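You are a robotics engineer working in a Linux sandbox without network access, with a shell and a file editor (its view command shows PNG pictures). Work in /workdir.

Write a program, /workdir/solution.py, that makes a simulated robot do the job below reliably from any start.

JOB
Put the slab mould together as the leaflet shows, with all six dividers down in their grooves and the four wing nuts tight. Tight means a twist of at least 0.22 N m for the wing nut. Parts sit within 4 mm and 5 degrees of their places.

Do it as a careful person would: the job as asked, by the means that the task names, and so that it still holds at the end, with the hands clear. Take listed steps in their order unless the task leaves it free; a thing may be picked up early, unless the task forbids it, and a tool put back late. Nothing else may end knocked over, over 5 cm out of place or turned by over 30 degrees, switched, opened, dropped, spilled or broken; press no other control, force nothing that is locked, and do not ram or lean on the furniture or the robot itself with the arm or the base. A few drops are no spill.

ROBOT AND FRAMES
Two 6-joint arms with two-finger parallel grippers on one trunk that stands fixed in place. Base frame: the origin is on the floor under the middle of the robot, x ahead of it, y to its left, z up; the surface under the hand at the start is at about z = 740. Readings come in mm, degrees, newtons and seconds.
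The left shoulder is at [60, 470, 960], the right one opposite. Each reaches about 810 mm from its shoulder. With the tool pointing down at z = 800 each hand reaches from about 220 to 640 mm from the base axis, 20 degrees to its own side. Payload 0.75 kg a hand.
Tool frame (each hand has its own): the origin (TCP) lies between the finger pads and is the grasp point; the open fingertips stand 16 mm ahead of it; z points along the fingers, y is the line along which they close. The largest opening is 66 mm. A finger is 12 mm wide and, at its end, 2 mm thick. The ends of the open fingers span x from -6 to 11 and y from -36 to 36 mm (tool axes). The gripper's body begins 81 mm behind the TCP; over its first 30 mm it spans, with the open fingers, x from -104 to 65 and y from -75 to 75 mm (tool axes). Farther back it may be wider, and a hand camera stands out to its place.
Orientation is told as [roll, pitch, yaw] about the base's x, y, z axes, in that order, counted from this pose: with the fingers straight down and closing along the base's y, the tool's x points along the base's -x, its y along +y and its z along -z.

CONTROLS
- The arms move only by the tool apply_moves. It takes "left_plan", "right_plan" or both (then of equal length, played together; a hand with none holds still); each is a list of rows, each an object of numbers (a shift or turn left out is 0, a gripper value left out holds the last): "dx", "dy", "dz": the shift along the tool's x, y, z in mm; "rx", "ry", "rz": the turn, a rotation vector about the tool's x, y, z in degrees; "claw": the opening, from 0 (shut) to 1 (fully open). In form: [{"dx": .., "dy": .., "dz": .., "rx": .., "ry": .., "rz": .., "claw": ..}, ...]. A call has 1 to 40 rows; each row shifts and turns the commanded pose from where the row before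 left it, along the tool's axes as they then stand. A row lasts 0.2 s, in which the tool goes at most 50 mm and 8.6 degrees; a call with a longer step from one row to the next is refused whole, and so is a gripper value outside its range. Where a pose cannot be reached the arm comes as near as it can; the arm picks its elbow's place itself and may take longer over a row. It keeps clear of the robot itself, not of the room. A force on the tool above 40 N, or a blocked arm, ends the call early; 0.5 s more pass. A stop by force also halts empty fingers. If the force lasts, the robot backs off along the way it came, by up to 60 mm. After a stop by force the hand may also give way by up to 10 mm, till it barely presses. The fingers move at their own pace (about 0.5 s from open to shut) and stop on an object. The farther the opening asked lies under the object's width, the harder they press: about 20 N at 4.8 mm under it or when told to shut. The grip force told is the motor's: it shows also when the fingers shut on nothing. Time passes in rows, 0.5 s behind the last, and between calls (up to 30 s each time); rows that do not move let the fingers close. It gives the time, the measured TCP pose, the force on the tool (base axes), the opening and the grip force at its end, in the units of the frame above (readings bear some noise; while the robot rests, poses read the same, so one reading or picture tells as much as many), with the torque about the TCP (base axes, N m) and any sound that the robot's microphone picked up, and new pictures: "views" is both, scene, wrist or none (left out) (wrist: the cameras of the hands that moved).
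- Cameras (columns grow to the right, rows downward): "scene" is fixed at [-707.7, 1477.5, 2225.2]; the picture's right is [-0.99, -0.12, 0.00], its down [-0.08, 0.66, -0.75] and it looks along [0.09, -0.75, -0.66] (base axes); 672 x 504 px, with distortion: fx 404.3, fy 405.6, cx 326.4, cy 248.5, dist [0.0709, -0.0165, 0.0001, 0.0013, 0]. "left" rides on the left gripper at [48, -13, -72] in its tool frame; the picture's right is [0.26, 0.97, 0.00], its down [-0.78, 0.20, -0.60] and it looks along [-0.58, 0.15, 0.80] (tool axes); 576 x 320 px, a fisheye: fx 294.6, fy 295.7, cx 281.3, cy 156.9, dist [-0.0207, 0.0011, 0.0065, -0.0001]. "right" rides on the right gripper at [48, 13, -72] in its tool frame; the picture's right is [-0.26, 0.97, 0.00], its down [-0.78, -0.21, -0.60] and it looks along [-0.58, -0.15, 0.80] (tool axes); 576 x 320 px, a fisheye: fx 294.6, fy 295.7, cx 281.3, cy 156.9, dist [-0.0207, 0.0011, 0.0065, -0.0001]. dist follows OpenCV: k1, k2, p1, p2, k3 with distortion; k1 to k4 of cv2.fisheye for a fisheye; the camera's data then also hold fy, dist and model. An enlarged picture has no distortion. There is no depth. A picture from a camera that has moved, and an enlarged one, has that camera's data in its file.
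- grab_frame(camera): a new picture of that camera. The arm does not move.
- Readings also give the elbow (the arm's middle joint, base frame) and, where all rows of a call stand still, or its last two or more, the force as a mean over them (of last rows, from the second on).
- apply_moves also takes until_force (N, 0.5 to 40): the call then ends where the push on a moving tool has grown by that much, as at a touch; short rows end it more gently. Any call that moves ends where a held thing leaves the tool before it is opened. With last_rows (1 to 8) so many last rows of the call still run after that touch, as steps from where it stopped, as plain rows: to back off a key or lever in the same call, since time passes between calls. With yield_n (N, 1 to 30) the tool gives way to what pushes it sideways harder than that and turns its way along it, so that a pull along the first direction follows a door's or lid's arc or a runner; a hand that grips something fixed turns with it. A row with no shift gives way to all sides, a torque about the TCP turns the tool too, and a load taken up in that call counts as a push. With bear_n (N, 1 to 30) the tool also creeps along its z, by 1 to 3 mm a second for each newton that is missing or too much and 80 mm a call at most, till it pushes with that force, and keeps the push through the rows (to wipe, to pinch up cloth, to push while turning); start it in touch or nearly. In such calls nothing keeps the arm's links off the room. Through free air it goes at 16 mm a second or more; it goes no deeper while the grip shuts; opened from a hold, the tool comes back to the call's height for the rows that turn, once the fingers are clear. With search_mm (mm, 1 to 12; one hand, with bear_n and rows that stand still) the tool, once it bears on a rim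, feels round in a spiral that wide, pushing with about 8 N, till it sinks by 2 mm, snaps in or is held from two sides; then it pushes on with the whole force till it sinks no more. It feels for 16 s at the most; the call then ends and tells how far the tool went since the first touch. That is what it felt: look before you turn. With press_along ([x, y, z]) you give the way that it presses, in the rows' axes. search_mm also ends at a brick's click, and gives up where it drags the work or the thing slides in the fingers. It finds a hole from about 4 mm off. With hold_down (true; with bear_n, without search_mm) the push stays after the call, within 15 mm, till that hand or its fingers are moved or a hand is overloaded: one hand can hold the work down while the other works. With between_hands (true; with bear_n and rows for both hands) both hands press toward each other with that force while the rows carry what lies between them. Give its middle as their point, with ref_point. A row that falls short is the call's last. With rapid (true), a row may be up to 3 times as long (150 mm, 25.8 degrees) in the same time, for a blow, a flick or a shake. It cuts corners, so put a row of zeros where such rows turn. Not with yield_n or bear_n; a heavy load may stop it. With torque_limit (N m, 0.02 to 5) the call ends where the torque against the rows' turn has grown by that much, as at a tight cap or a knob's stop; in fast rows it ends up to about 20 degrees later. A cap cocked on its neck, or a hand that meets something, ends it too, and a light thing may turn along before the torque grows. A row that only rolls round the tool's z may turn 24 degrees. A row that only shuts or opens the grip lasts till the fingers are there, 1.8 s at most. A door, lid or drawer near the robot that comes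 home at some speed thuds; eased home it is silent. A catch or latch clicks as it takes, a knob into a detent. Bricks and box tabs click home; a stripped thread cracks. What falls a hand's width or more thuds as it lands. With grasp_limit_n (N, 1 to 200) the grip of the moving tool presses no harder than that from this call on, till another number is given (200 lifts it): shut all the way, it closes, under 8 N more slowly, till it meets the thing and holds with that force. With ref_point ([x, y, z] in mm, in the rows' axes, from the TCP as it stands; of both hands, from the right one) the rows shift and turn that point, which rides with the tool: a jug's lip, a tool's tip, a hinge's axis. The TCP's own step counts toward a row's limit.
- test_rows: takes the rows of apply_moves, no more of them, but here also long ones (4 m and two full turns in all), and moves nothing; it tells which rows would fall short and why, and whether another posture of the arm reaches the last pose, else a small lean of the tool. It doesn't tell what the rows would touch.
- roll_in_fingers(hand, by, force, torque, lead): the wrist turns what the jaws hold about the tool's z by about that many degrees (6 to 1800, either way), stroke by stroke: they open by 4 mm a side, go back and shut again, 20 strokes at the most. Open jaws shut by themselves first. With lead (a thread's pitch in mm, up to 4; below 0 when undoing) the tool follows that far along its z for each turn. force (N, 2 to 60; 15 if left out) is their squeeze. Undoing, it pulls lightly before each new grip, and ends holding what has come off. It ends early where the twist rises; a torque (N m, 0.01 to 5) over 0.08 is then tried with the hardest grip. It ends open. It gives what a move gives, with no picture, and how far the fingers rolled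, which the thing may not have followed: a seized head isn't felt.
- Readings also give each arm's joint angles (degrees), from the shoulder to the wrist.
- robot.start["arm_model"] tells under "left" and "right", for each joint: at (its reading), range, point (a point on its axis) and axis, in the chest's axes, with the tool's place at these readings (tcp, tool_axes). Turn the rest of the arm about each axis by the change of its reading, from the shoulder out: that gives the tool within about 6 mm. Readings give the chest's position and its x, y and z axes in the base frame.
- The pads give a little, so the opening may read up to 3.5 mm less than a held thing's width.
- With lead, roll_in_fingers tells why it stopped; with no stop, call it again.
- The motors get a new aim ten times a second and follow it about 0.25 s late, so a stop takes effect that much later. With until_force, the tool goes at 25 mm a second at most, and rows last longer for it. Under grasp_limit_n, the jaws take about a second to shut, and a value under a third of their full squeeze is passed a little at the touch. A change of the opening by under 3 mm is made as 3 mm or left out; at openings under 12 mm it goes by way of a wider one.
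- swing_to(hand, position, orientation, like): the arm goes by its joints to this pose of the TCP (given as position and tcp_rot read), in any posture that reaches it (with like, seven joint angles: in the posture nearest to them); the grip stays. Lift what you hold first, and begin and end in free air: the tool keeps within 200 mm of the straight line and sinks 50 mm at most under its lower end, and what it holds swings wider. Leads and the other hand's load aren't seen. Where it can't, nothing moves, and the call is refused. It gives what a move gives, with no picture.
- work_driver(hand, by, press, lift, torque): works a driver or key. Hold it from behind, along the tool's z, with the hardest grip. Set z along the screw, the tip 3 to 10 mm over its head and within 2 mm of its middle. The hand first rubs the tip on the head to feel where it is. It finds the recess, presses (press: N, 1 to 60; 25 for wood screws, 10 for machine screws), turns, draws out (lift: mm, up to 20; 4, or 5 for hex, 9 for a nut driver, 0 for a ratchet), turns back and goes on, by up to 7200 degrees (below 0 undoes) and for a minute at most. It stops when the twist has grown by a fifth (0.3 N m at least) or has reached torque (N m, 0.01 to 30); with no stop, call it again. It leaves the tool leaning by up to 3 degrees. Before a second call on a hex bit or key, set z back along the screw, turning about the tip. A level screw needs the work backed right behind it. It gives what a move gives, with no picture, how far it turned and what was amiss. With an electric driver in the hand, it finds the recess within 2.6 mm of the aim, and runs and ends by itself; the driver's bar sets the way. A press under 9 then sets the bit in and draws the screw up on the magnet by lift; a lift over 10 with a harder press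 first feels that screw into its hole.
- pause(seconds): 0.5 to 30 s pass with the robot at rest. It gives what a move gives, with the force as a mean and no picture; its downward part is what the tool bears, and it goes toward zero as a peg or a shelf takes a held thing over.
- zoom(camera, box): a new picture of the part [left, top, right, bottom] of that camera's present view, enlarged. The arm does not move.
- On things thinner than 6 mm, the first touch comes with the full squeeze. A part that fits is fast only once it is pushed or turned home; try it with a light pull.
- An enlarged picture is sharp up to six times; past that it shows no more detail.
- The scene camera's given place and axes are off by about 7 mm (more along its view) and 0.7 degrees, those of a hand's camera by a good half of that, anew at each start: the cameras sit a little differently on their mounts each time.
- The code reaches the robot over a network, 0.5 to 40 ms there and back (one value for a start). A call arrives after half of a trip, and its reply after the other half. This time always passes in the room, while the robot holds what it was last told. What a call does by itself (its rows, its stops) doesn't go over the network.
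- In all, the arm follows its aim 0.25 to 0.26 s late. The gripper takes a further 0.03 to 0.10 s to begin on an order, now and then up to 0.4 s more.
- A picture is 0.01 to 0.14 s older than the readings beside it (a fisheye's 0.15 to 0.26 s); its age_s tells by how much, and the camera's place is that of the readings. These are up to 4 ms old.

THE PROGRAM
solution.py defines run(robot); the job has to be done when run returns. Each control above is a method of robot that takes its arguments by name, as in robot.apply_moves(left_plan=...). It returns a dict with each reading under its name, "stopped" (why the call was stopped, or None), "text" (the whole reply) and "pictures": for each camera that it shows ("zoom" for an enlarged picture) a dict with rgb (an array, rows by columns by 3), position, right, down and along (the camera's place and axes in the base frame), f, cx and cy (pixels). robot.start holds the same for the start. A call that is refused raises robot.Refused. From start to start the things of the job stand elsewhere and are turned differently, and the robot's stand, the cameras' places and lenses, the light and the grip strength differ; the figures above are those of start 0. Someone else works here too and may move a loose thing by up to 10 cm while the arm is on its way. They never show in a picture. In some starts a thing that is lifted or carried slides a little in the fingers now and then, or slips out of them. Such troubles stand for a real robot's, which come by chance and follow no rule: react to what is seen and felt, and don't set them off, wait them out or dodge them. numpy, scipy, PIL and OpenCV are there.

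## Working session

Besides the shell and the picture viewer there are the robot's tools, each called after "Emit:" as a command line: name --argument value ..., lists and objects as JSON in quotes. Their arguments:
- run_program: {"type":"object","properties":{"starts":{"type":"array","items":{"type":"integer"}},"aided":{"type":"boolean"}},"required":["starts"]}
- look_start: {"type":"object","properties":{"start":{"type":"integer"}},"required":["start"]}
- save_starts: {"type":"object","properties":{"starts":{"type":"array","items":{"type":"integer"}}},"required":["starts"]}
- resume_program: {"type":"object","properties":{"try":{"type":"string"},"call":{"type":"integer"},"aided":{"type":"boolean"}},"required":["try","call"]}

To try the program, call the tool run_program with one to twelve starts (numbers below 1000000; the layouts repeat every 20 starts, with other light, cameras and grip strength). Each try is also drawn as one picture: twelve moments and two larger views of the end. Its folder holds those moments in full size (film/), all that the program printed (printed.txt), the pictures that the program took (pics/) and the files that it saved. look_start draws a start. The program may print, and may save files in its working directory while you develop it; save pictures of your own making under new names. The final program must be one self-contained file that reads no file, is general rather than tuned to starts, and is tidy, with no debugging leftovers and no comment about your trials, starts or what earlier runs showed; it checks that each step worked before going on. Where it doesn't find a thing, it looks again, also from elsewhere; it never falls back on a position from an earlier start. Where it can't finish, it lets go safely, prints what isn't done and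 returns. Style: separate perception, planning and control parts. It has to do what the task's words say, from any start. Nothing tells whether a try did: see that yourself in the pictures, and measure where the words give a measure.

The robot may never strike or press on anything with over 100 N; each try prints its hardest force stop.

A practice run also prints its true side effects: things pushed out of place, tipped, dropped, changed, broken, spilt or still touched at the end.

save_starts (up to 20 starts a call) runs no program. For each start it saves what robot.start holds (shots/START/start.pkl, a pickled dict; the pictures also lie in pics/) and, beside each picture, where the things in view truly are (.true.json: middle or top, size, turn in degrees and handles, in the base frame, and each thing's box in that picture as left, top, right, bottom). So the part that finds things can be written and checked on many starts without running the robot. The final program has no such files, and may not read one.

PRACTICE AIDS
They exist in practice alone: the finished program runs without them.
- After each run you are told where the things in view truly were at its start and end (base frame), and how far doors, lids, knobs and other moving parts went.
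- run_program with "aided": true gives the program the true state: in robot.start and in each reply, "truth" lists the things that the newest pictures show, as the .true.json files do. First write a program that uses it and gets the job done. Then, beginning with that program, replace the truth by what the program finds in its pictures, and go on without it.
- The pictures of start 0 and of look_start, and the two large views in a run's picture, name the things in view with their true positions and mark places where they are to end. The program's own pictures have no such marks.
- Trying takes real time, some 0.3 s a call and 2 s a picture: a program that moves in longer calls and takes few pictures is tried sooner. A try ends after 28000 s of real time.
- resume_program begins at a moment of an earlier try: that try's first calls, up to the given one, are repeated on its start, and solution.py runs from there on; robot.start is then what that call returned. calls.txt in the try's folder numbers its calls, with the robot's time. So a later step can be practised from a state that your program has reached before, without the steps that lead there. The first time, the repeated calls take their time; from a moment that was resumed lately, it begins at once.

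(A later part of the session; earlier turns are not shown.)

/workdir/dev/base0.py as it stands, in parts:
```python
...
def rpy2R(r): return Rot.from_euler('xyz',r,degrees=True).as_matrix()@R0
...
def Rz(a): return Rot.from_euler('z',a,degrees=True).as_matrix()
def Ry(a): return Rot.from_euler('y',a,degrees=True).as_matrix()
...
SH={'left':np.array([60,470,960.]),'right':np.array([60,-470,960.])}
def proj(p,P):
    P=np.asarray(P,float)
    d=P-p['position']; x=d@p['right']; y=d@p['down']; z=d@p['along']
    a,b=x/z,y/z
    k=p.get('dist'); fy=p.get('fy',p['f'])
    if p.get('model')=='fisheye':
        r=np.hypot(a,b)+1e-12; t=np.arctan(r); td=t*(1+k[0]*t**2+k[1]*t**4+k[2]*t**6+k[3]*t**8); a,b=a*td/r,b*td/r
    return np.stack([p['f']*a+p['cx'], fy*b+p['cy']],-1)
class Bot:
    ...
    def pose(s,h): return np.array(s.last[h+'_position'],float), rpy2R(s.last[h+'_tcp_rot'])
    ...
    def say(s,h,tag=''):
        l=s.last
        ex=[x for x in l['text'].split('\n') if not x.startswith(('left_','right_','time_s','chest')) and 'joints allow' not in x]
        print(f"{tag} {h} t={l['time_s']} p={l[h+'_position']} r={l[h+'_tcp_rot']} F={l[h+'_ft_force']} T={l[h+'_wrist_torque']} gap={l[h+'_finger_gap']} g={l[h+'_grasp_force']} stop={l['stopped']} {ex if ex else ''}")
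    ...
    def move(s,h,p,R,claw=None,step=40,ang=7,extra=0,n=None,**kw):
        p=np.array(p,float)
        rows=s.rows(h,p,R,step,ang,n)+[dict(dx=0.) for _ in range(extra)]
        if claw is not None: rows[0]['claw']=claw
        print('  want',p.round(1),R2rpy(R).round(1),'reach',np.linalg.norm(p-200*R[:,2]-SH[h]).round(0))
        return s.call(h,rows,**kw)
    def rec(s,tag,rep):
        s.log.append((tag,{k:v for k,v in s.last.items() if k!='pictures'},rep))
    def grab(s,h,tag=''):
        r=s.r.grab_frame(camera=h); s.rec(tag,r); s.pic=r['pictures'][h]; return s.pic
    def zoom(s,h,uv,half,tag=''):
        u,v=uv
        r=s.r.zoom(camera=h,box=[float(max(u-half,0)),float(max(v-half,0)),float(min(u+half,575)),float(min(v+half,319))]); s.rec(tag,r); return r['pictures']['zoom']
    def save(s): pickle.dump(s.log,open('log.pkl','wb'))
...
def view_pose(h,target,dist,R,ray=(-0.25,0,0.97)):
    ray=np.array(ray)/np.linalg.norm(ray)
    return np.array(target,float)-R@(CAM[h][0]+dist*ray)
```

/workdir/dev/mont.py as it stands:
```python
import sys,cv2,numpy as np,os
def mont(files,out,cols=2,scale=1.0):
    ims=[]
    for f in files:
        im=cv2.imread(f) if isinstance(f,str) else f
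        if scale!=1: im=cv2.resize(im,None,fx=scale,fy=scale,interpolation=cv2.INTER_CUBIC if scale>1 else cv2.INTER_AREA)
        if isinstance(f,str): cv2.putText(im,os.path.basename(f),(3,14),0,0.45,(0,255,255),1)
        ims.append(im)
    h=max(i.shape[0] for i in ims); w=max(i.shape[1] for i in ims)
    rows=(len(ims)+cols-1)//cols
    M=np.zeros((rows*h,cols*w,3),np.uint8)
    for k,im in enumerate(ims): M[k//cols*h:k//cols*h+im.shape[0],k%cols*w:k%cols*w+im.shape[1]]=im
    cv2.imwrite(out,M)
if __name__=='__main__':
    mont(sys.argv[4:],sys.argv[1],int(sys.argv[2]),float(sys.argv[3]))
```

```bash
cd /workdir; cut -c1-130 runs/005_start0/printed.txt | head -60
```

```text
  want [350. 250. 950.] [0. 0. 0.] reach 411.0
 left t=1.8 p=[350.8, 247.7, 949.8] r=[0.1, 0.6, 0.3] F=[4.2, -3.7, 0.4] T=[0.04, 0.02, 0.03] gap=66.0 g=0.1 stop=None 
zero left t=2.5 p=[350.4, 247.8, 949.6] r=[0.0, 0.5, 0.2] F=[4.7, -3.1, 0.2] T=[0.07, 0.09, 0.05] gap=66.0 g=0.1 stop=None 
zero left t=3.2 p=[350.3, 247.8, 949.6] r=[0.0, 0.5, 0.2] F=[3.8, -3.6, 0.3] T=[0.09, 0.04, 0.03] gap=66.0 g=0.1 stop=None 
zero left t=4.0 p=[350.3, 247.9, 949.6] r=[0.0, 0.6, 0.2] F=[4.3, -3.6, -0.1] T=[0.07, 0.0, 0.02] gap=66.0 g=0.0 stop=None 
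dy1 left t=4.7 p=[349.7, 248.3, 949.6] r=[0.0, 0.5, 0.2] F=[5.1, -3.5, 0.3] T=[0.1, 0.01, 0.02] gap=66.0 g=0.2 stop=None 
dy1 left t=5.4 p=[349.9, 248.9, 948.7] r=[0.0, 0.5, 0.1] F=[3.5, -3.3, 0.5] T=[0.05, 0.03, 0.05] gap=66.0 g=0.2 stop=None 
dy1 left t=6.2 p=[350.0, 250.7, 948.9] r=[0.0, 0.5, 0.1] F=[3.9, -3.2, 0.1] T=[0.1, 0.0, 0.06] gap=66.0 g=0.1 stop=None 
dy1 left t=6.9 p=[350.3, 251.5, 948.3] r=[-0.1, 0.5, 0.0] F=[4.4, -3.6, 0.7] T=[0.07, -0.03, 0.07] gap=66.0 g=0.0 stop=None 
dy1 left t=7.7 p=[349.5, 252.3, 948.5] r=[-0.1, 0.5, 0.0] F=[4.5, -3.8, 0.4] T=[0.07, -0.02, 0.11] gap=66.0 g=0.1 stop=None 
dy1 left t=8.4 p=[349.9, 253.5, 948.6] r=[-0.1, 0.5, 0.0] F=[4.3, -4.4, 0.1] T=[0.06, 0.01, 0.07] gap=66.0 g=0.1 stop=None 
dy1 left t=9.1 p=[349.1, 254.1, 948.6] r=[0.0, 0.6, 0.0] F=[4.3, -4.6, -0.4] T=[0.08, 0.02, 0.08] gap=66.0 g=0.0 stop=None 
dy1 left t=9.9 p=[349.2, 255.2, 947.6] r=[0.0, 0.6, 0.0] F=[3.3, -4.6, -0.2] T=[0.08, 0.07, 0.05] gap=66.0 g=0.0 stop=None 
dy-1 left t=10.6 p=[349.1, 255.3, 947.6] r=[0.0, 0.6, 0.0] F=[2.7, -2.0, -0.2] T=[0.03, 0.0, 0.04] gap=66.0 g=0.1 stop=None 
dy-1 left t=11.3 p=[349.1, 255.3, 947.7] r=[-0.1, 0.6, 0.0] F=[1.8, -0.6, -1.0] T=[0.03, 0.03, 0.03] gap=66.0 g=0.1 stop=None 
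dy-1 left t=12.1 p=[349.1, 255.3, 947.7] r=[-0.1, 0.6, 0.0] F=[1.3, 0.2, -0.2] T=[-0.02, -0.05, -0.02] gap=66.0 g=0.1 stop=None 
dy-1 left t=12.8 p=[349.1, 255.3, 947.8] r=[-0.1, 0.5, 0.0] F=[-0.5, 0.9, -1.0] T=[0.0, -0.07, -0.07] gap=66.0 g=0.1 stop=None 
dy-1 left t=13.6 p=[349.1, 255.3, 947.9] r=[-0.1, 0.6, 0.0] F=[-1.8, 1.8, -1.2] T=[-0.03, -0.06, -0.06] gap=66.0 g=0.0 stop=None 
dy-1 left t=14.3 p=[348.7, 254.8, 948.0] r=[0.0, 0.6, 0.0] F=[-1.8, 3.7, -2.2] T=[-0.01, -0.03, -0.08] gap=66.0 g=0.1 stop=None 
dy-1 left t=15.0 p=[348.3, 254.2, 948.1] r=[0.0, 0.6, 0.0] F=[-2.3, 2.4, -2.2] T=[-0.02, -0.04, -0.08] gap=66.0 g=0.1 stop=None 
dy-1 left t=15.8 p=[348.0, 253.4, 948.5] r=[0.0, 0.6, 0.0] F=[-2.0, 2.4, -1.2] T=[-0.03, -0.08, -0.09] gap=66.0 g=0.0 stop=None 
dz1 left t=16.5 p=[348.0, 252.2, 949.1] r=[-0.2, 0.4, 0.1] F=[-2.0, 2.2, -0.1] T=[0.07, 0.04, -0.1] gap=66.0 g=0.1 stop=None 
dz1 left t=17.2 p=[348.4, 251.9, 949.1] r=[-0.2, 0.3, 0.1] F=[-3.4, 2.8, -0.4] T=[0.05, 0.03, -0.04] gap=66.0 g=0.1 stop=None 
dz1 left t=18.0 p=[349.3, 251.3, 949.0] r=[-0.3, 0.2, 0.1] F=[-1.7, 2.0, -0.3] T=[0.04, 0.04, -0.1] gap=66.0 g=0.1 stop=None 
dz1 left t=18.7 p=[349.8, 250.9, 948.6] r=[-0.4, 0.1, 0.1] F=[-0.8, 1.8, 0.7] T=[0.05, 0.02, -0.05] gap=66.0 g=0.1 stop=None 
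dz1 left t=19.4 p=[350.0, 250.6, 948.4] r=[-0.5, 0.0, 0.1] F=[0.1, -0.5, 1.4] T=[0.05, 0.08, -0.04] gap=66.0 g=0.1 stop=None 
dz1 left t=20.2 p=[350.4, 250.3, 948.1] r=[-0.5, -0.1, 0.1] F=[0.0, 2.1, 0.7] T=[0.04, 0.04, -0.03] gap=66.0 g=0.0 stop=None 
dz1 left t=20.9 p=[351.0, 250.0, 946.9] r=[-0.6, -0.1, 0.1] F=[-0.2, 0.8, 1.4] T=[0.05, 0.02, -0.07] gap=66.0 g=0.1 stop=None 
dz1 left t=21.7 p=[351.4, 249.6, 946.5] r=[-0.7, -0.2, 0.0] F=[0.6, 0.8, 2.0] T=[0.08, 0.06, -0.08] gap=66.0 g=0.2 stop=None 
dz-1 left t=22.4 p=[351.3, 249.6, 946.4] r=[-0.6, -0.2, 0.0] F=[-0.3, 0.1, 1.5] T=[-0.01, -0.02, -0.08] gap=66.0 g=0.1 stop=None 
dz-1 left t=23.1 p=[350.5, 249.9, 946.3] r=[-0.5, 0.0, 0.0] F=[0.7, 0.4, 0.0] T=[-0.01, -0.01, -0.01] gap=66.0 g=0.0 stop=None 
dz-1 left t=23.9 p=[350.4, 250.0, 946.2] r=[-0.5, 0.0, 0.0] F=[1.3, 0.0, -0.1] T=[-0.01, -0.05, -0.04] gap=66.0 g=0.2 stop=None 
dz-1 left t=24.6 p=[350.0, 250.3, 946.2] r=[-0.4, 0.2, 0.0] F=[-0.8, 0.4, 0.0] T=[0.0, -0.06, -0.02] gap=66.0 g=0.2 stop=None 
dz-1 left t=25.3 p=[349.5, 250.7, 946.2] r=[-0.3, 0.3, 0.0] F=[-0.7, 0.2, -1.0] T=[-0.01, -0.04, -0.01] gap=66.0 g=0.0 stop=None 
dz-1 left t=26.1 p=[349.1, 251.1, 946.1] r=[-0.2, 0.4, 0.0] F=[-0.4, 1.3, -1.6] T=[-0.02, -0.09, -0.02] gap=66.0 g=0.1 stop=None 
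dz-1 left t=26.8 p=[348.7, 251.4, 946.2] r=[-0.1, 0.6, 0.0] F=[-1.4, 1.6, -2.0] T=[-0.04, -0.05, -0.07] gap=66.0 g=0.0 stop=None 
dz-1 left t=27.6 p=[348.0, 251.6, 946.4] r=[0.0, 0.7, 0.0] F=[-0.9, 1.3, -1.7] T=[-0.02, -0.08, -0.06] gap=66.0 g=0.0 stop=None 
dx1 left t=28.3 p=[348.0, 251.5, 946.5] r=[0.0, 0.7, 0.0] F=[1.0, -0.5, -1.1] T=[-0.01, -0.06, -0.05] gap=66.0 g=0.0 stop=None 
dx1 left t=29.0 p=[347.6, 251.8, 946.6] r=[0.1, 0.8, 0.1] F=[0.6, -0.7, -1.7] T=[-0.01, -0.07, -0.06] gap=66.0 g=0.0 stop=None 
dx1 left t=29.8 p=[347.5, 251.3, 946.9] r=[0.1, 0.8, 0.1] F=[3.3, -1.7, -1.4] T=[0.03, -0.01, -0.06] gap=66.0 g=0.0 stop=None 
dx1 left t=30.5 p=[346.8, 250.7, 946.9] r=[0.1, 0.8, 0.1] F=[3.5, -1.9, -0.8] T=[0.07, 0.04, -0.06] gap=66.0 g=0.1 stop=None 
dx1 left t=31.2 p=[346.4, 250.0, 948.0] r=[-0.1, 0.6, 0.1] F=[5.0, -3.0, 1.3] T=[0.03, 0.06, -0.07] gap=66.0 g=0.1 stop=None 
dx1 left t=32.0 p=[346.0, 250.3, 948.1] r=[-0.1, 0.6, 0.1] F=[5.5, -3.3, 1.1] T=[0.03, 0.04, -0.03] gap=66.0 g=0.1 stop=None 
dx1 left t=32.7 p=[344.7, 250.5, 948.4] r=[-0.1, 0.6, 0.1] F=[4.2, -3.1, -0.1] T=[0.09, 0.05, -0.13] gap=66.0 g=0.0 stop=None 
dx1 left t=33.5 p=[344.4, 249.7, 948.4] r=[-0.1, 0.5, 0.1] F=[4.0, -2.8, 0.6] T=[-0.02, -0.03, -0.1] gap=66.0 g=0.0 stop=None 
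rz left t=34.2 p=[344.3, 249.7, 948.7] r=[-0.2, 0.5, 0.1] F=[4.0, -2.7, 0.2] T=[-0.01, -0.03, 0.03] gap=66.0 g=0.0 stop=None 
rz left t=34.9 p=[343.8, 250.0, 948.3] r=[-0.1, 0.5, 0.1] F=[5.1, -2.3, -0.5] T=[0.03, 0.06, 0.06] gap=66.0 g=0.1 stop=None 
rz left t=35.7 p=[343.2, 249.4, 948.0] r=[-0.5, 0.5, -0.7] F=[3.2, -2.7, -0.8] T=[-0.02, -0.02, 0.02] gap=66.0 g=0.0 stop=None 
rz left t=36.4 p=[342.9, 249.6, 948.0] r=[-0.4, 0.5, -0.7] F=[3.4, -3.2, -0.2] T=[-0.06, -0.03, 0.03] gap=66.0 g=0.0 stop=None 
rz left t=37.1 p=[342.8, 249.6, 948.0] r=[-0.4, 0.5, -1.2] F=[4.3, -2.9, -0.4] T=[-0.02, -0.06, 0.03] gap=66.0 g=0.0 stop=None 
rz left t=37.9 p=[342.7, 249.7, 948.0] r=[-0.4, 0.5, -1.2] F=[2.8, -2.1, -0.6] T=[-0.04, -0.04, 0.06] gap=66.0 g=0.1 stop=None 
ry left t=38.6 p=[342.7, 249.7, 948.0] r=[-0.4, 0.6, -1.2] F=[4.0, -2.4, -1.0] T=[-0.05, -0.05, 0.07] gap=66.0 g=0.2 stop=None 
ry left t=39.4 p=[341.0, 249.9, 947.8] r=[-0.4, 1.0, -1.4] F=[1.6, -0.5, -1.9] T=[0.0, -0.05, 0.05] gap=66.0 g=0.0 stop=None 
ry left t=40.1 p=[340.8, 250.0, 947.9] r=[-0.3, 1.1, -1.5] F=[-0.9, -0.1, 0.2] T=[0.0, -0.03, 0.05] gap=66.0 g=0.1 stop=None 
ry left t=40.8 p=[338.9, 250.4, 948.2] r=[-0.3, 1.6, -1.8] F=[-1.7, 1.9, -1.3] T=[-0.02, -0.07, 0.05] gap=66.0 g=0.2 stop=None 
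ry left t=41.6 p=[337.3, 250.3, 948.8] r=[-0.2, 2.1, -1.7] F=[-3.3, 1.5, -2.6] T=[0.02, -0.09, 0.03] gap=66.0 g=0.1 stop=None 
ry left t=42.3 p=[337.5, 250.3, 948.9] r=[-0.2, 2.1, -1.8] F=[-3.3, 1.9, -1.4] T=[0.02, -0.02, 0.03] gap=66.0 g=0.1 stop=None 
  want [349.4 298.  848. ] [ 0. 15.  0.] reach 391.0
 left t=43.4 p=[354.5, 294.3, 853.8] r=[-0.8, 14.0, -0.2] F=[0.6, -0.3, 2.1] T=[0.04, 0.02, 0.04] gap=66.0 g=0.2 stop=None 
Traceback (most recent call last):
```

```bash
cd /workdir && python3 - <<'EOF'
s=open('dev/base0.py').read()
s=s.replace("""        u,v=uv
""","""        u,v=uv; u=np.clip(u,half,576-half); v=np.clip(v,min(half,160),320-min(half,160))
""")
open('dev/base0.py','w').write(s)
EOF
cat dev/base0.py > solution.py; cat >> solution.py <<'EOF'
def run(robot):
    b=Bot(robot)
    def look(h,target,dist,R,halves,others=()):
        b.move(h,view_pose(h,target,dist,R,(-0.35,0,0.94)),R)
        pic=b.grab(h)
        for hf in halves: b.zoom(h,proj(pic,target),hf)
        for t,hf in others: b.zoom(h,proj(pic,t),hf)
    b.move('left',[350,250,950],rpy2R([0,0,0]))
    look('left',[320,285,760],190,rpy2R([0,15,0]),[110],[([351,267,762],35)])
    look('left',[280,380,800],170,rpy2R([0,15,0]),[110,50])
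    look('left',[420,300,800],170,rpy2R([0,15,0]),[110,50])
    look('left',[351,267,762],190,Rz(60)@rpy2R([0,-25,0]),[110,35])
    look('left',[273,242,758],190,Rz(0)@rpy2R([0,20,0]),[35])
    look('left',[352,165,790],210,Rz(-60)@rpy2R([0,-35,0]),[110,40])
    b.move('left',[300,300,1000],rpy2R([0,0,0]))
    look('right',[379,-191,780],240,Rz(-90)@rpy2R([0,-10,0]),[150,50])
    b.move('right',[350,-350,950],rpy2R([0,0,0]))
    look('right',[396,-390,775],220,Rz(70)@rpy2R([0,-30,0]),[150,50])
    b.save()
EOF
```

```text
(no output)
```

Emit:
run_program --starts '[0]' --aided true

```text
start 0: the program ran to its end; ended at 27 s after 34 calls; force stops 0; side effects: none; picture: runs/006_start0/film.png
truly, at the start (base frame, mm): slab mould base middle [455.0, 31.0, 780.0], turned -86.0 degrees; mould side middle [412.0, 411.0, 775.0], turned 3.0 degrees; mould end middle [471.0, 318.0, 775.0], turned 3.0 degrees; long divider middle [379.0, -191.0, 775.0], turned 5.0 degrees; mould side middle [414.0, 361.0, 775.0], turned 3.0 degrees; mould end middle [474.0, 274.0, 775.0], turned 3.0 degrees; long divider middle [382.0, -230.0, 775.0], turned 5.0 degrees; short divider middle [385.0, -270.0, 775.0], turned 5.0 degrees; short divider middle [389.0, -310.0, 775.0], turned 5.0 degrees; short divider middle [392.0, -350.0, 775.0], turned 5.0 degrees; short divider middle [396.0, -390.0, 775.0], turned 5.0 degrees; wing nut middle [348.0, 314.0, 762.0], turned 3.0 degrees; wing nut middle [351.0, 267.0, 762.0], turned 3.0 degrees; wing nut middle [292.0, 311.0, 762.0], turned 3.0 degrees; wing nut middle [273.0, 242.0, 758.0], turned -9.0 degrees; divider holder middle [387.0, -290.0, 752.0], turned -85.0 degrees
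truly, at the end (base frame, mm): slab mould base middle [455.0, 31.0, 780.0], turned -86.0 degrees; mould side middle [412.0, 411.0, 775.0], turned 3.0 degrees; mould end middle [471.0, 318.0, 775.0], turned 3.0 degrees; long divider middle [379.0, -191.0, 775.0], turned 5.0 degrees; mould side middle [414.0, 361.0, 775.0], turned 3.0 degrees; mould end middle [474.0, 274.0, 775.0], turned 3.0 degrees; long divider middle [382.0, -230.0, 775.0], turned 5.0 degrees; short divider middle [385.0, -270.0, 775.0], turned 5.0 degrees; short divider middle [389.0, -310.0, 775.0], turned 5.0 degrees; short divider middle [392.0, -350.0, 775.0], turned 5.0 degrees; short divider middle [396.0, -390.0, 775.0], turned 5.0 degrees; wing nut middle [348.0, 314.0, 762.0], turned 3.0 degrees; wing nut middle [351.0, 267.0, 762.0], turned 3.0 degrees; wing nut middle [292.0, 311.0, 762.0], turned 3.0 degrees; wing nut middle [273.0, 242.0, 758.0], turned -9.0 degrees; divider holder middle [387.0, -290.0, 752.0], turned -85.0 degrees
  want [350. 250. 950.] [0. 0. 0.] reach 411.0
 left t=1.8 p=[350.8, 247.7, 949.8] r=[0.1, 0.6, 0.3] F=[4.2, -3.7, 0.4] T=[0.04, 0.02, 0.03] gap=66.0 g=0.1 stop=None 
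  want [329.8 298.  867.2] [ 0. 15.  0.] reach 378.0
 left t=2.9 p=[331.6, 296.4, 871.1] r=[-0.9, 13.7, -0.5] F=[0.8, 1.0, 1.9] T=[0.04, 0.03, 0.04] gap=66.0 g=0.2 stop=None 
  want [291.7 393.  887.3] [ 0. 15.  0.] reach 317.0
 left t=4.1 p=[291.1, 391.3, 883.2] r=[-0.3, 15.8, -0.2] F=[4.1, -1.3, -1.1] T=[-0.03, -0.06, 0.09] gap=66.0 g=0.1 stop=None 
  want [431.7 313.  887.3] [ 0. 15.  0.] reach 467.0
 left t=6.0 p=[429.6, 320.0, 888.1] r=[0.1, 15.4, 0.0] F=[-5.4, 1.8, 0.6] T=[0.01, -0.08, -0.05] gap=66.0 g=0.0 stop=None 
  want [309.  220.3 850.4] [ -0. -25.  60.] reach 390.0
 left t=8.8 p=[309.7, 219.1, 849.6] r=[0.0, -25.6, 59.7] F=[-2.3, 4.1, 1.6] T=[-0.05, 0.02, -0.04] gap=66.0 g=0.1 stop=None 
  want [292.1 255.  863.9] [ 0. 20.  0.] reach 381.0
 left t=11.7 p=[290.1, 253.3, 863.5] r=[0.2, 19.8, 0.4] F=[-3.6, 3.3, 0.8] T=[0.05, -0.06, 0.05] gap=66.0 g=0.1 stop=None 
  want [317.1 251.4 877.7] [  0. -35. -60.] reach 247.0
 left t=14.8 p=[320.6, 249.7, 877.2] r=[-0.7, -35.2, -60.0] F=[3.6, -2.5, -0.2] T=[0.0, 0.08, -0.01] gap=66.0 g=0.1 stop=None 
  want [ 300.  300. 1000.] [0. 0. 0.] reach 380.0
 left t=17.4 p=[295.7, 301.6, 998.6] r=[0.3, -0.1, -0.4] F=[-3.4, 1.5, -2.5] T=[0.01, -0.03, -0.04] gap=66.0 g=0.0 stop=None 
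  want [ 366.  -129.2  924.4] [  0. -10. -90.] reach 511.0
 right t=20.6 p=[366.7, -130.5, 925.6] r=[-0.1, -10.2, -90.1] F=[-4.3, -6.1, -0.8] T=[0.08, -0.03, 0.02] gap=66.0 g=0.1 stop=None 
  want [ 350. -350.  950.] [0. 0. 0.] reach 367.0
 right t=23.8 p=[351.3, -347.0, 945.4] r=[0.6, -0.3, -0.3] F=[3.7, 1.9, 0.0] T=[-0.05, -0.06, 0.0] gap=66.0 g=0.0 stop=None 
  want [ 376.8 -480.9  876.8] [  0. -30.  70.] reach 315.0
 right t=26.7 p=[372.3, -476.7, 878.8] r=[0.6, -30.4, 70.4] F=[-2.8, 1.9, 0.2] T=[-0.03, 0.06, 0.0] gap=66.0 g=0.0 stop=None
```

```bash
cd /workdir/runs/006_start0/pics; ls *.png | tr '\n' ' '; Z=($(ls *zoom.png)); python3 /workdir/dev/mont.py /tmp/m1.png 2 1 ${Z[@]:0:6};  python3 /workdir/dev/mont.py /tmp/m2.png 2 1 ${Z[@]:6:5}; python3 /workdir/dev/mont.py /tmp/m3.png 2 1 ${Z[@]:11:4}
```

```text
000_left.png 000_right.png 000_scene.png 003_left.png 004_zoom.png 005_zoom.png 007_left.png 008_zoom.png 009_zoom.png 012_left.png 013_zoom.png 014_zoom.png 016_left.png 017_zoom.png 018_zoom.png 021_left.png 022_zoom.png 024_left.png 025_zoom.png 026_zoom.png 030_right.png 031_zoom.png 032_zoom.png 036_right.png 037_zoom.png 038_zoom.png 
```

View /tmp/m1.png

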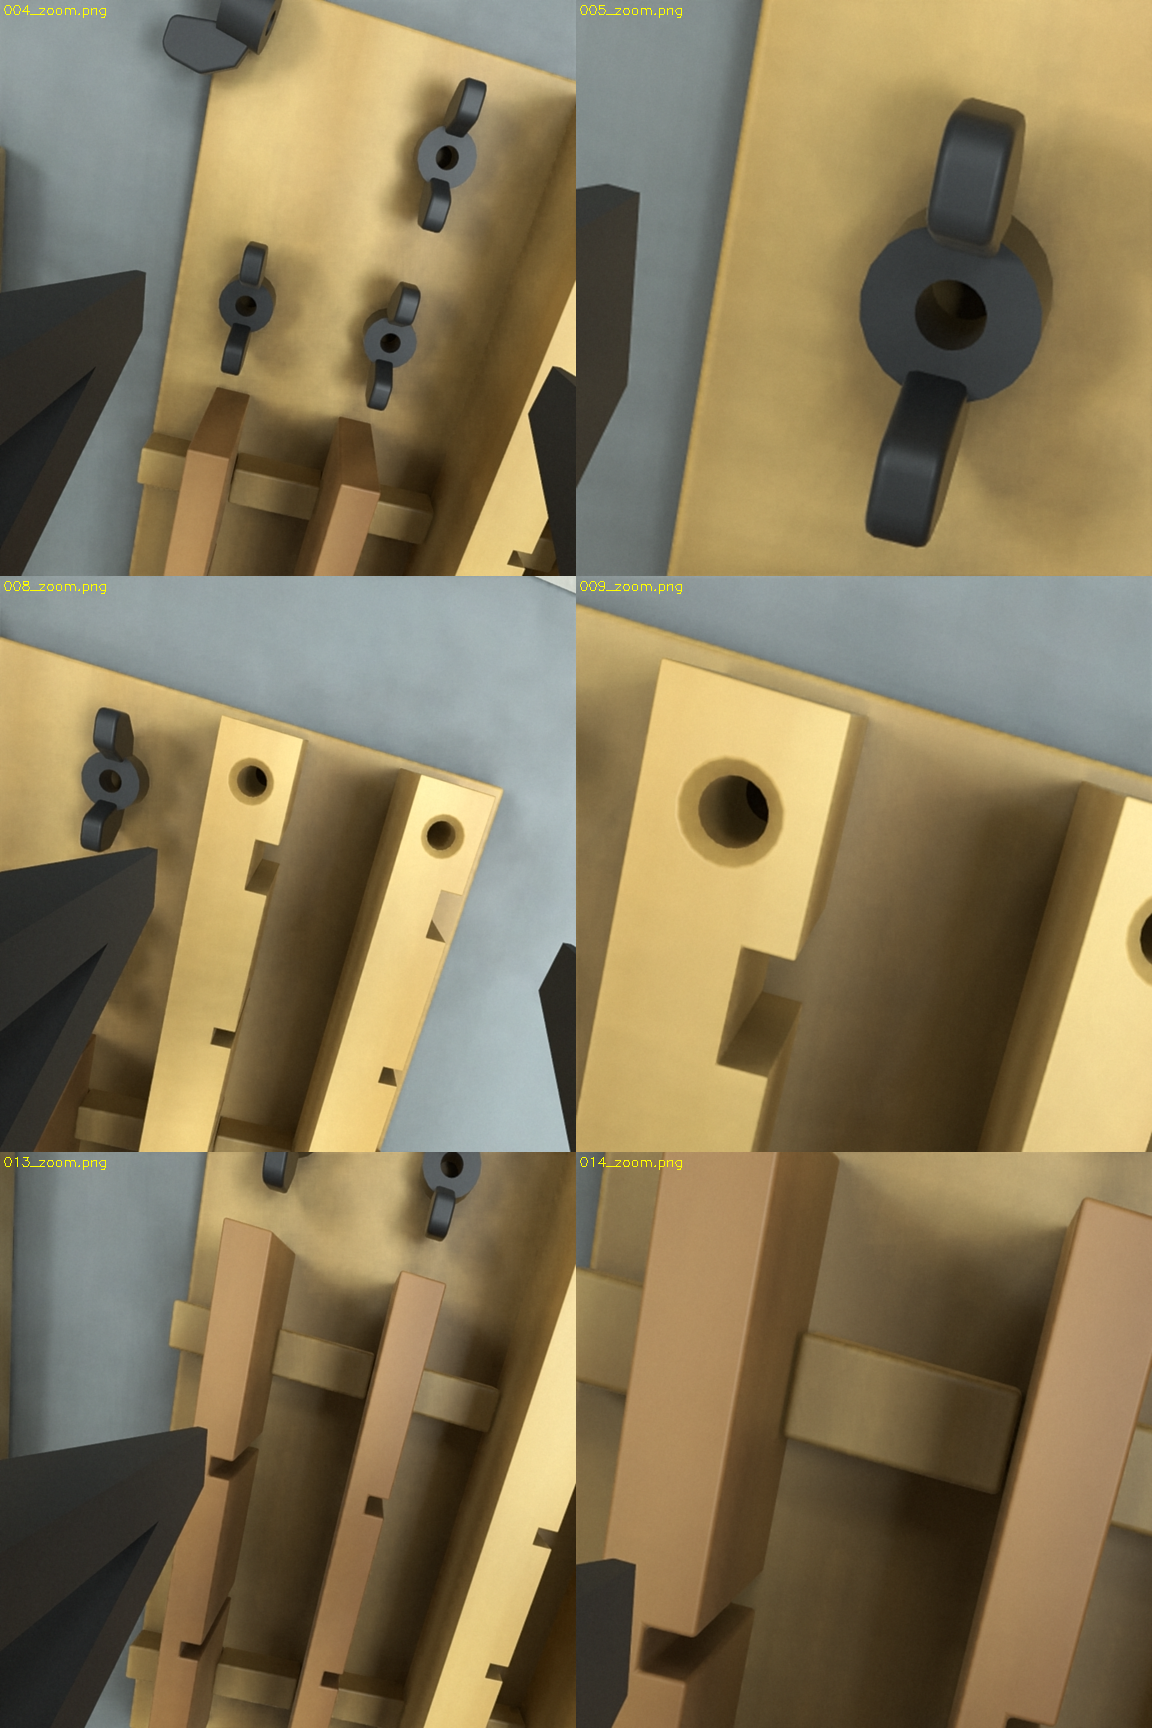

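View /tmp/m2.png

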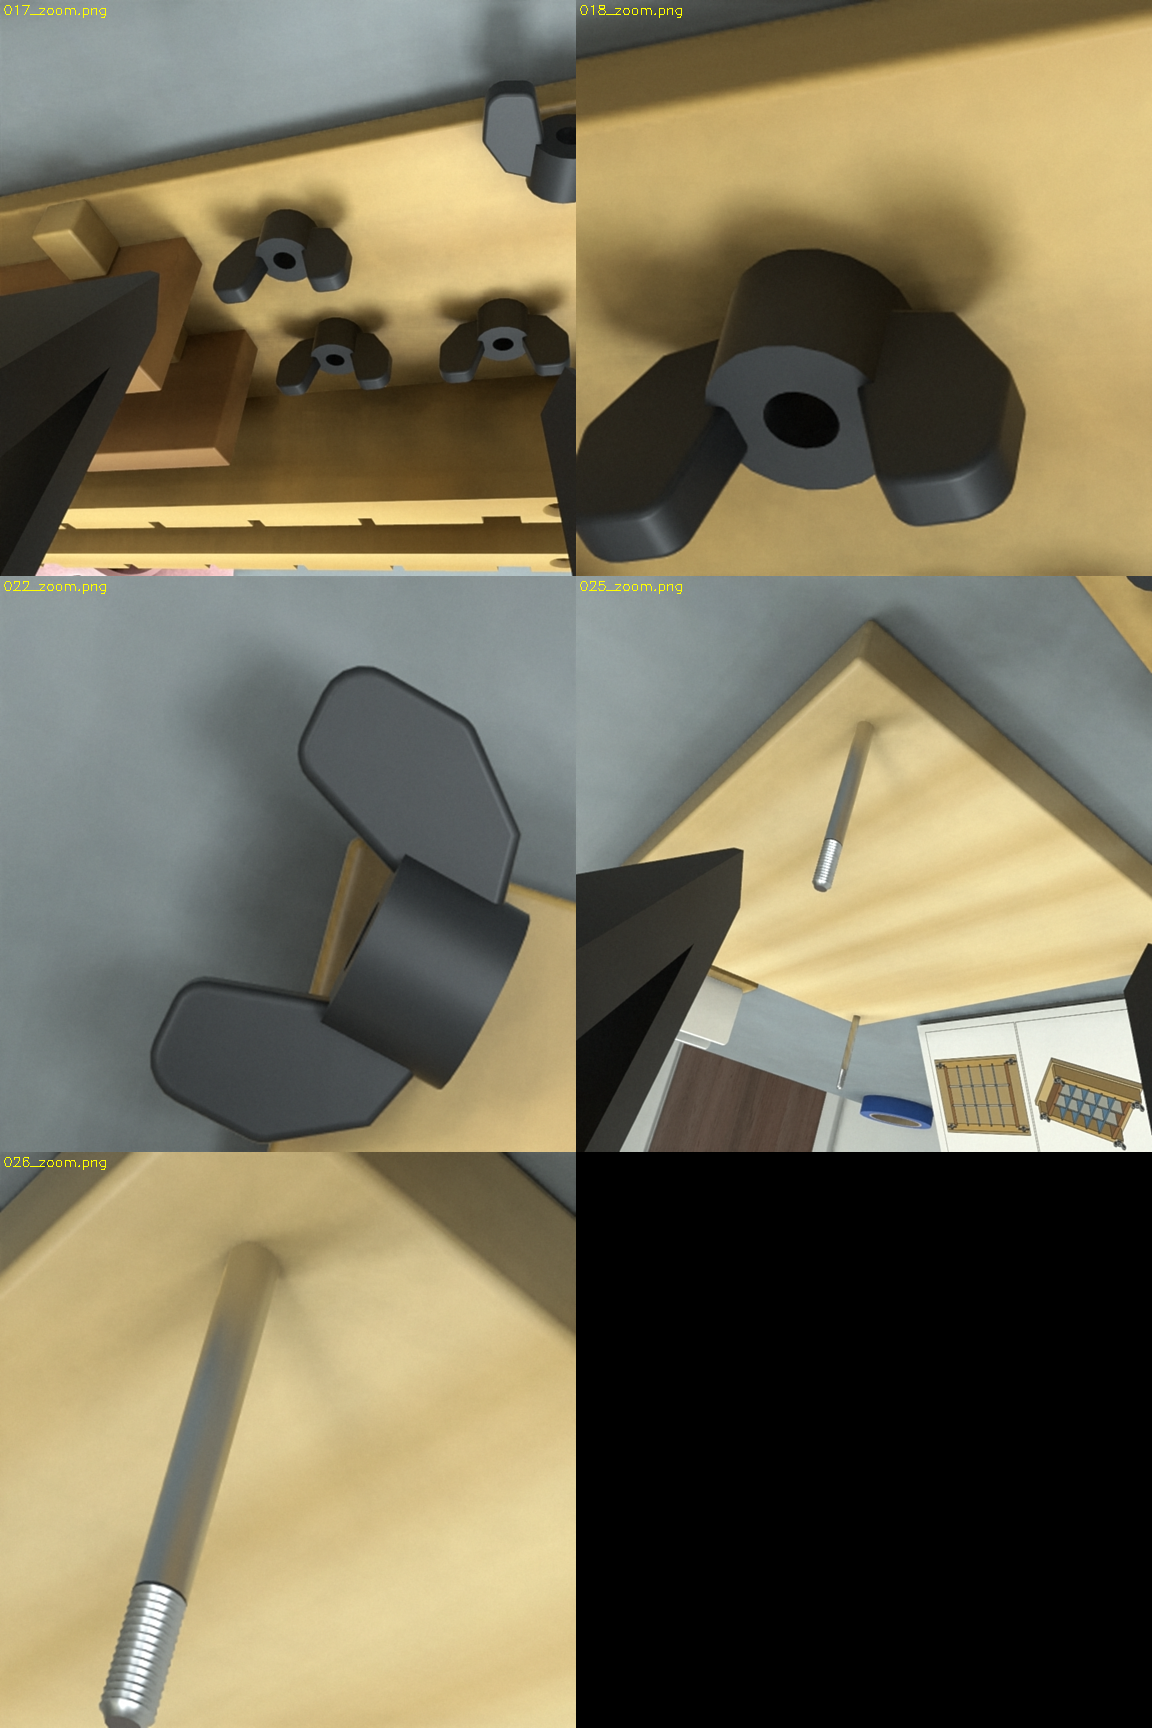

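View /tmp/m3.png

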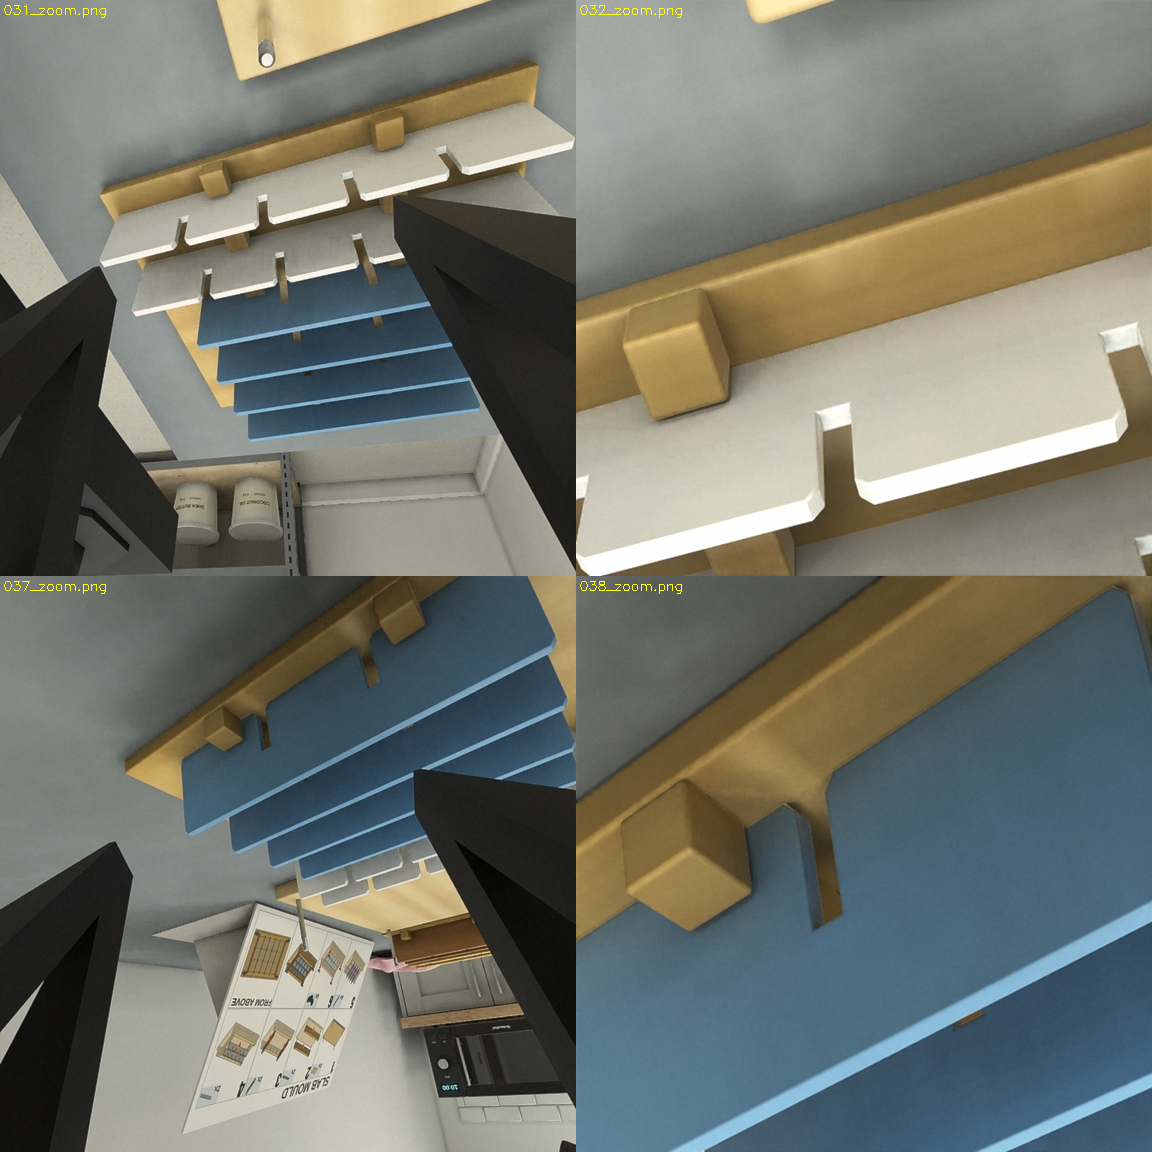

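```bash
cd /workdir && cat >> dev/base0.py <<'EOF'
MS={'left':-1,'right':1}
L1=np.hypot(300,59.55); A1=np.degrees(np.arctan2(59.55,300)); L2=300.; L3=199.7
def fk(h,q):
    m=MS[h]; R=Rz(m*q[0]); p=SH[h]+R@Ry(q[1]+A1)@[0,0,L1]; R=R@Ry(q[1]+q[2]); p=p+R@[0,0,L2]
    R=R@Rz(m*q[3])@Ry(q[4])@Rz(m*q[5]); return p+R[:,2]*L3,R
def ik(h,p,R):
    m=MS[h]; w=p-L3*R[:,2]-SH[h]; d=np.linalg.norm(w)
    if d>L1+L2-1.5: return None
    psi=np.degrees(np.arctan2(w[1],w[0])); el=np.degrees(np.arccos((d*d-L1*L1-L2*L2)/(2*L1*L2)))
    a=np.degrees(np.arctan2(np.hypot(w[0],w[1]),w[2])-np.arctan2(L2*np.sin(np.radians(el)),L1+L2*np.cos(np.radians(el))))
    M=(Rz(psi)@Ry(a+el)).T@R
    q4=np.degrees(np.arctan2(M[1,2],M[0,2])); q5=np.degrees(np.arccos(M[2,2])); q6=np.degrees(np.arctan2(M[2,1],-M[2,0]))
    return np.array([m*psi,a-A1,el+A1,m*q4,q5,m*q6])
class Bot2(Bot):
    def __init__(s,robot):
        super().__init__(robot); s.cmd={h:s.pose(h) for h in SH}; s.tr=[]
    def q(s,h): return np.delete(np.array(s.last[h+'_joint angles']),2)
    def path(s,h,poses,claw=None,extra=0,**kw):
        rows=[]; p0,Ra=s.cmd[h]
        for p,R in poses:
            d=Ra.T@(p-p0); rv=Rot.from_matrix(Ra.T@R).as_rotvec(degrees=True)
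            rows.append(dict(dx=float(d[0]),dy=float(d[1]),dz=float(d[2]),rx=float(rv[0]),ry=float(rv[1]),rz=float(rv[2]))); p0,Ra=p,R
        rows+=[dict(dx=0.) for _ in range(extra)]
        if claw is not None: rows[0]['claw']=claw
        s.last=s.r.apply_moves(**{h+'_plan':rows},**kw); s.cmd[h]=(p0,Ra)
        if s.last['stopped'] or 'out of reach' in s.last['text'] or 'short' in s.last['text']:
            s.say(h,'!!'); s.cmd[h]=s.pose(h)
        s.tr.append((h,ik(h,p0,Ra),s.q(h),s.pose(h),s.last[h+'_ft_force'],s.last[h+'_wrist_torque'])); s.rec('m',s.last)
        return s.last
    def go(s,h,p,R,n=None,**kw):
        q1=ik(h,np.array(p,float),R); q0=ik(h,*s.cmd[h])
        if q1 is None or abs(q1[5])>170 or q1[4]>122: print('unreach',h,p,q1); return None
        return s.goq(h,q1,n,**kw)
    def goq(s,h,q1,n=None,**kw):
        q0=ik(h,*s.cmd[h])
        if n is None:
            n=1
            while True:
                P=[fk(h,q0+(q1-q0)*i/n) for i in range(n+1)]
                if all(np.linalg.norm(P[i+1][0]-P[i][0])<45 and Rot.from_matrix(P[i][1].T@P[i+1][1]).magnitude()<np.radians(8) for i in range(n)): break
                n+=1
        return s.path(h,[fk(h,q0+(q1-q0)*(i+1)/n) for i in range(n)],**kw)
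    def save(s): pickle.dump((s.log,s.tr),open('log.pkl','wb'))
EOF
cat dev/base0.py > solution.py; cat >> solution.py <<'EOF'
def run(robot):
    b=Bot2(robot); rng=np.random.default_rng(0)
    for h in SH: print(h,b.q(h),ik(h,*b.pose(h)))
    # gripper seen by the other hand
    b.go('right',[330,-200,930],rpy2R([0,0,0]))
    b.go('left',[330,130,1000],Rz(-90)@rpy2R([0,-50,0]),extra=2); b.grab('left','other')
    b.zoom('left',(288,160),160,'other')
    b.go('right',[330,-200,930],rpy2R([0,0,90]),extra=2); b.grab('left','other'); b.zoom('left',(288,160),160,'other')
    b.go('right',[330,-200,930],rpy2R([0,0,-90]),claw=0,extra=2); b.grab('left','other'); b.zoom('left',(288,160),160,'other')
    b.go('right',[300,-350,950],rpy2R([0,0,0]),claw=1,extra=2)
    # own fingers over the base
    b.go('left',[430,80,850],rpy2R([0,0,-45]),extra=2)
    for c in (1,0.6,0.3,0.06):
        b.path('left',[b.cmd['left']],claw=c,extra=4); b.grab('left','fingers'); b.zoom('left',(288,160),160,'fingers')
    b.path('left',[b.cmd['left']],claw=1,extra=4)
    # friction
    for p,R in (([400,100,880],rpy2R([0,0,0])),([350,330,880],rpy2R([0,20,60]))):
        b.go('left',p,R); qc=ik('left',*b.cmd['left'])
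        for i in range(40): b.goq('left',qc+rng.uniform(-1,1,6)*np.array([1,1.3,1.5,2,2,2]),extra=int(i%2))
    # calibration pictures
    for h,ty in (('left',(60,380)),('right',(-330,-30))):
        k=0
        while k<22:
            t=np.array([rng.uniform(380,480),rng.uniform(*ty),770]); R=Rz(rng.uniform(-170,170))@rpy2R([rng.uniform(-12,12),rng.uniform(-25,28),0])
            p=view_pose(h,t,rng.uniform(200,330),R,(-0.4,0,0.92)); q=ik(h,p,R)
            if q is None or abs(q[5])>165 or q[4]>120 or p[2]<890 or p[0]>520 or p[0]<260: continue
            b.go(h,p,R,extra=2); b.grab(h,'cal'); k+=1
        b.go(h,[300,-350*MS[h],980],rpy2R([0,0,0]))
    b.save()
EOF
```

```text
(no output)
```

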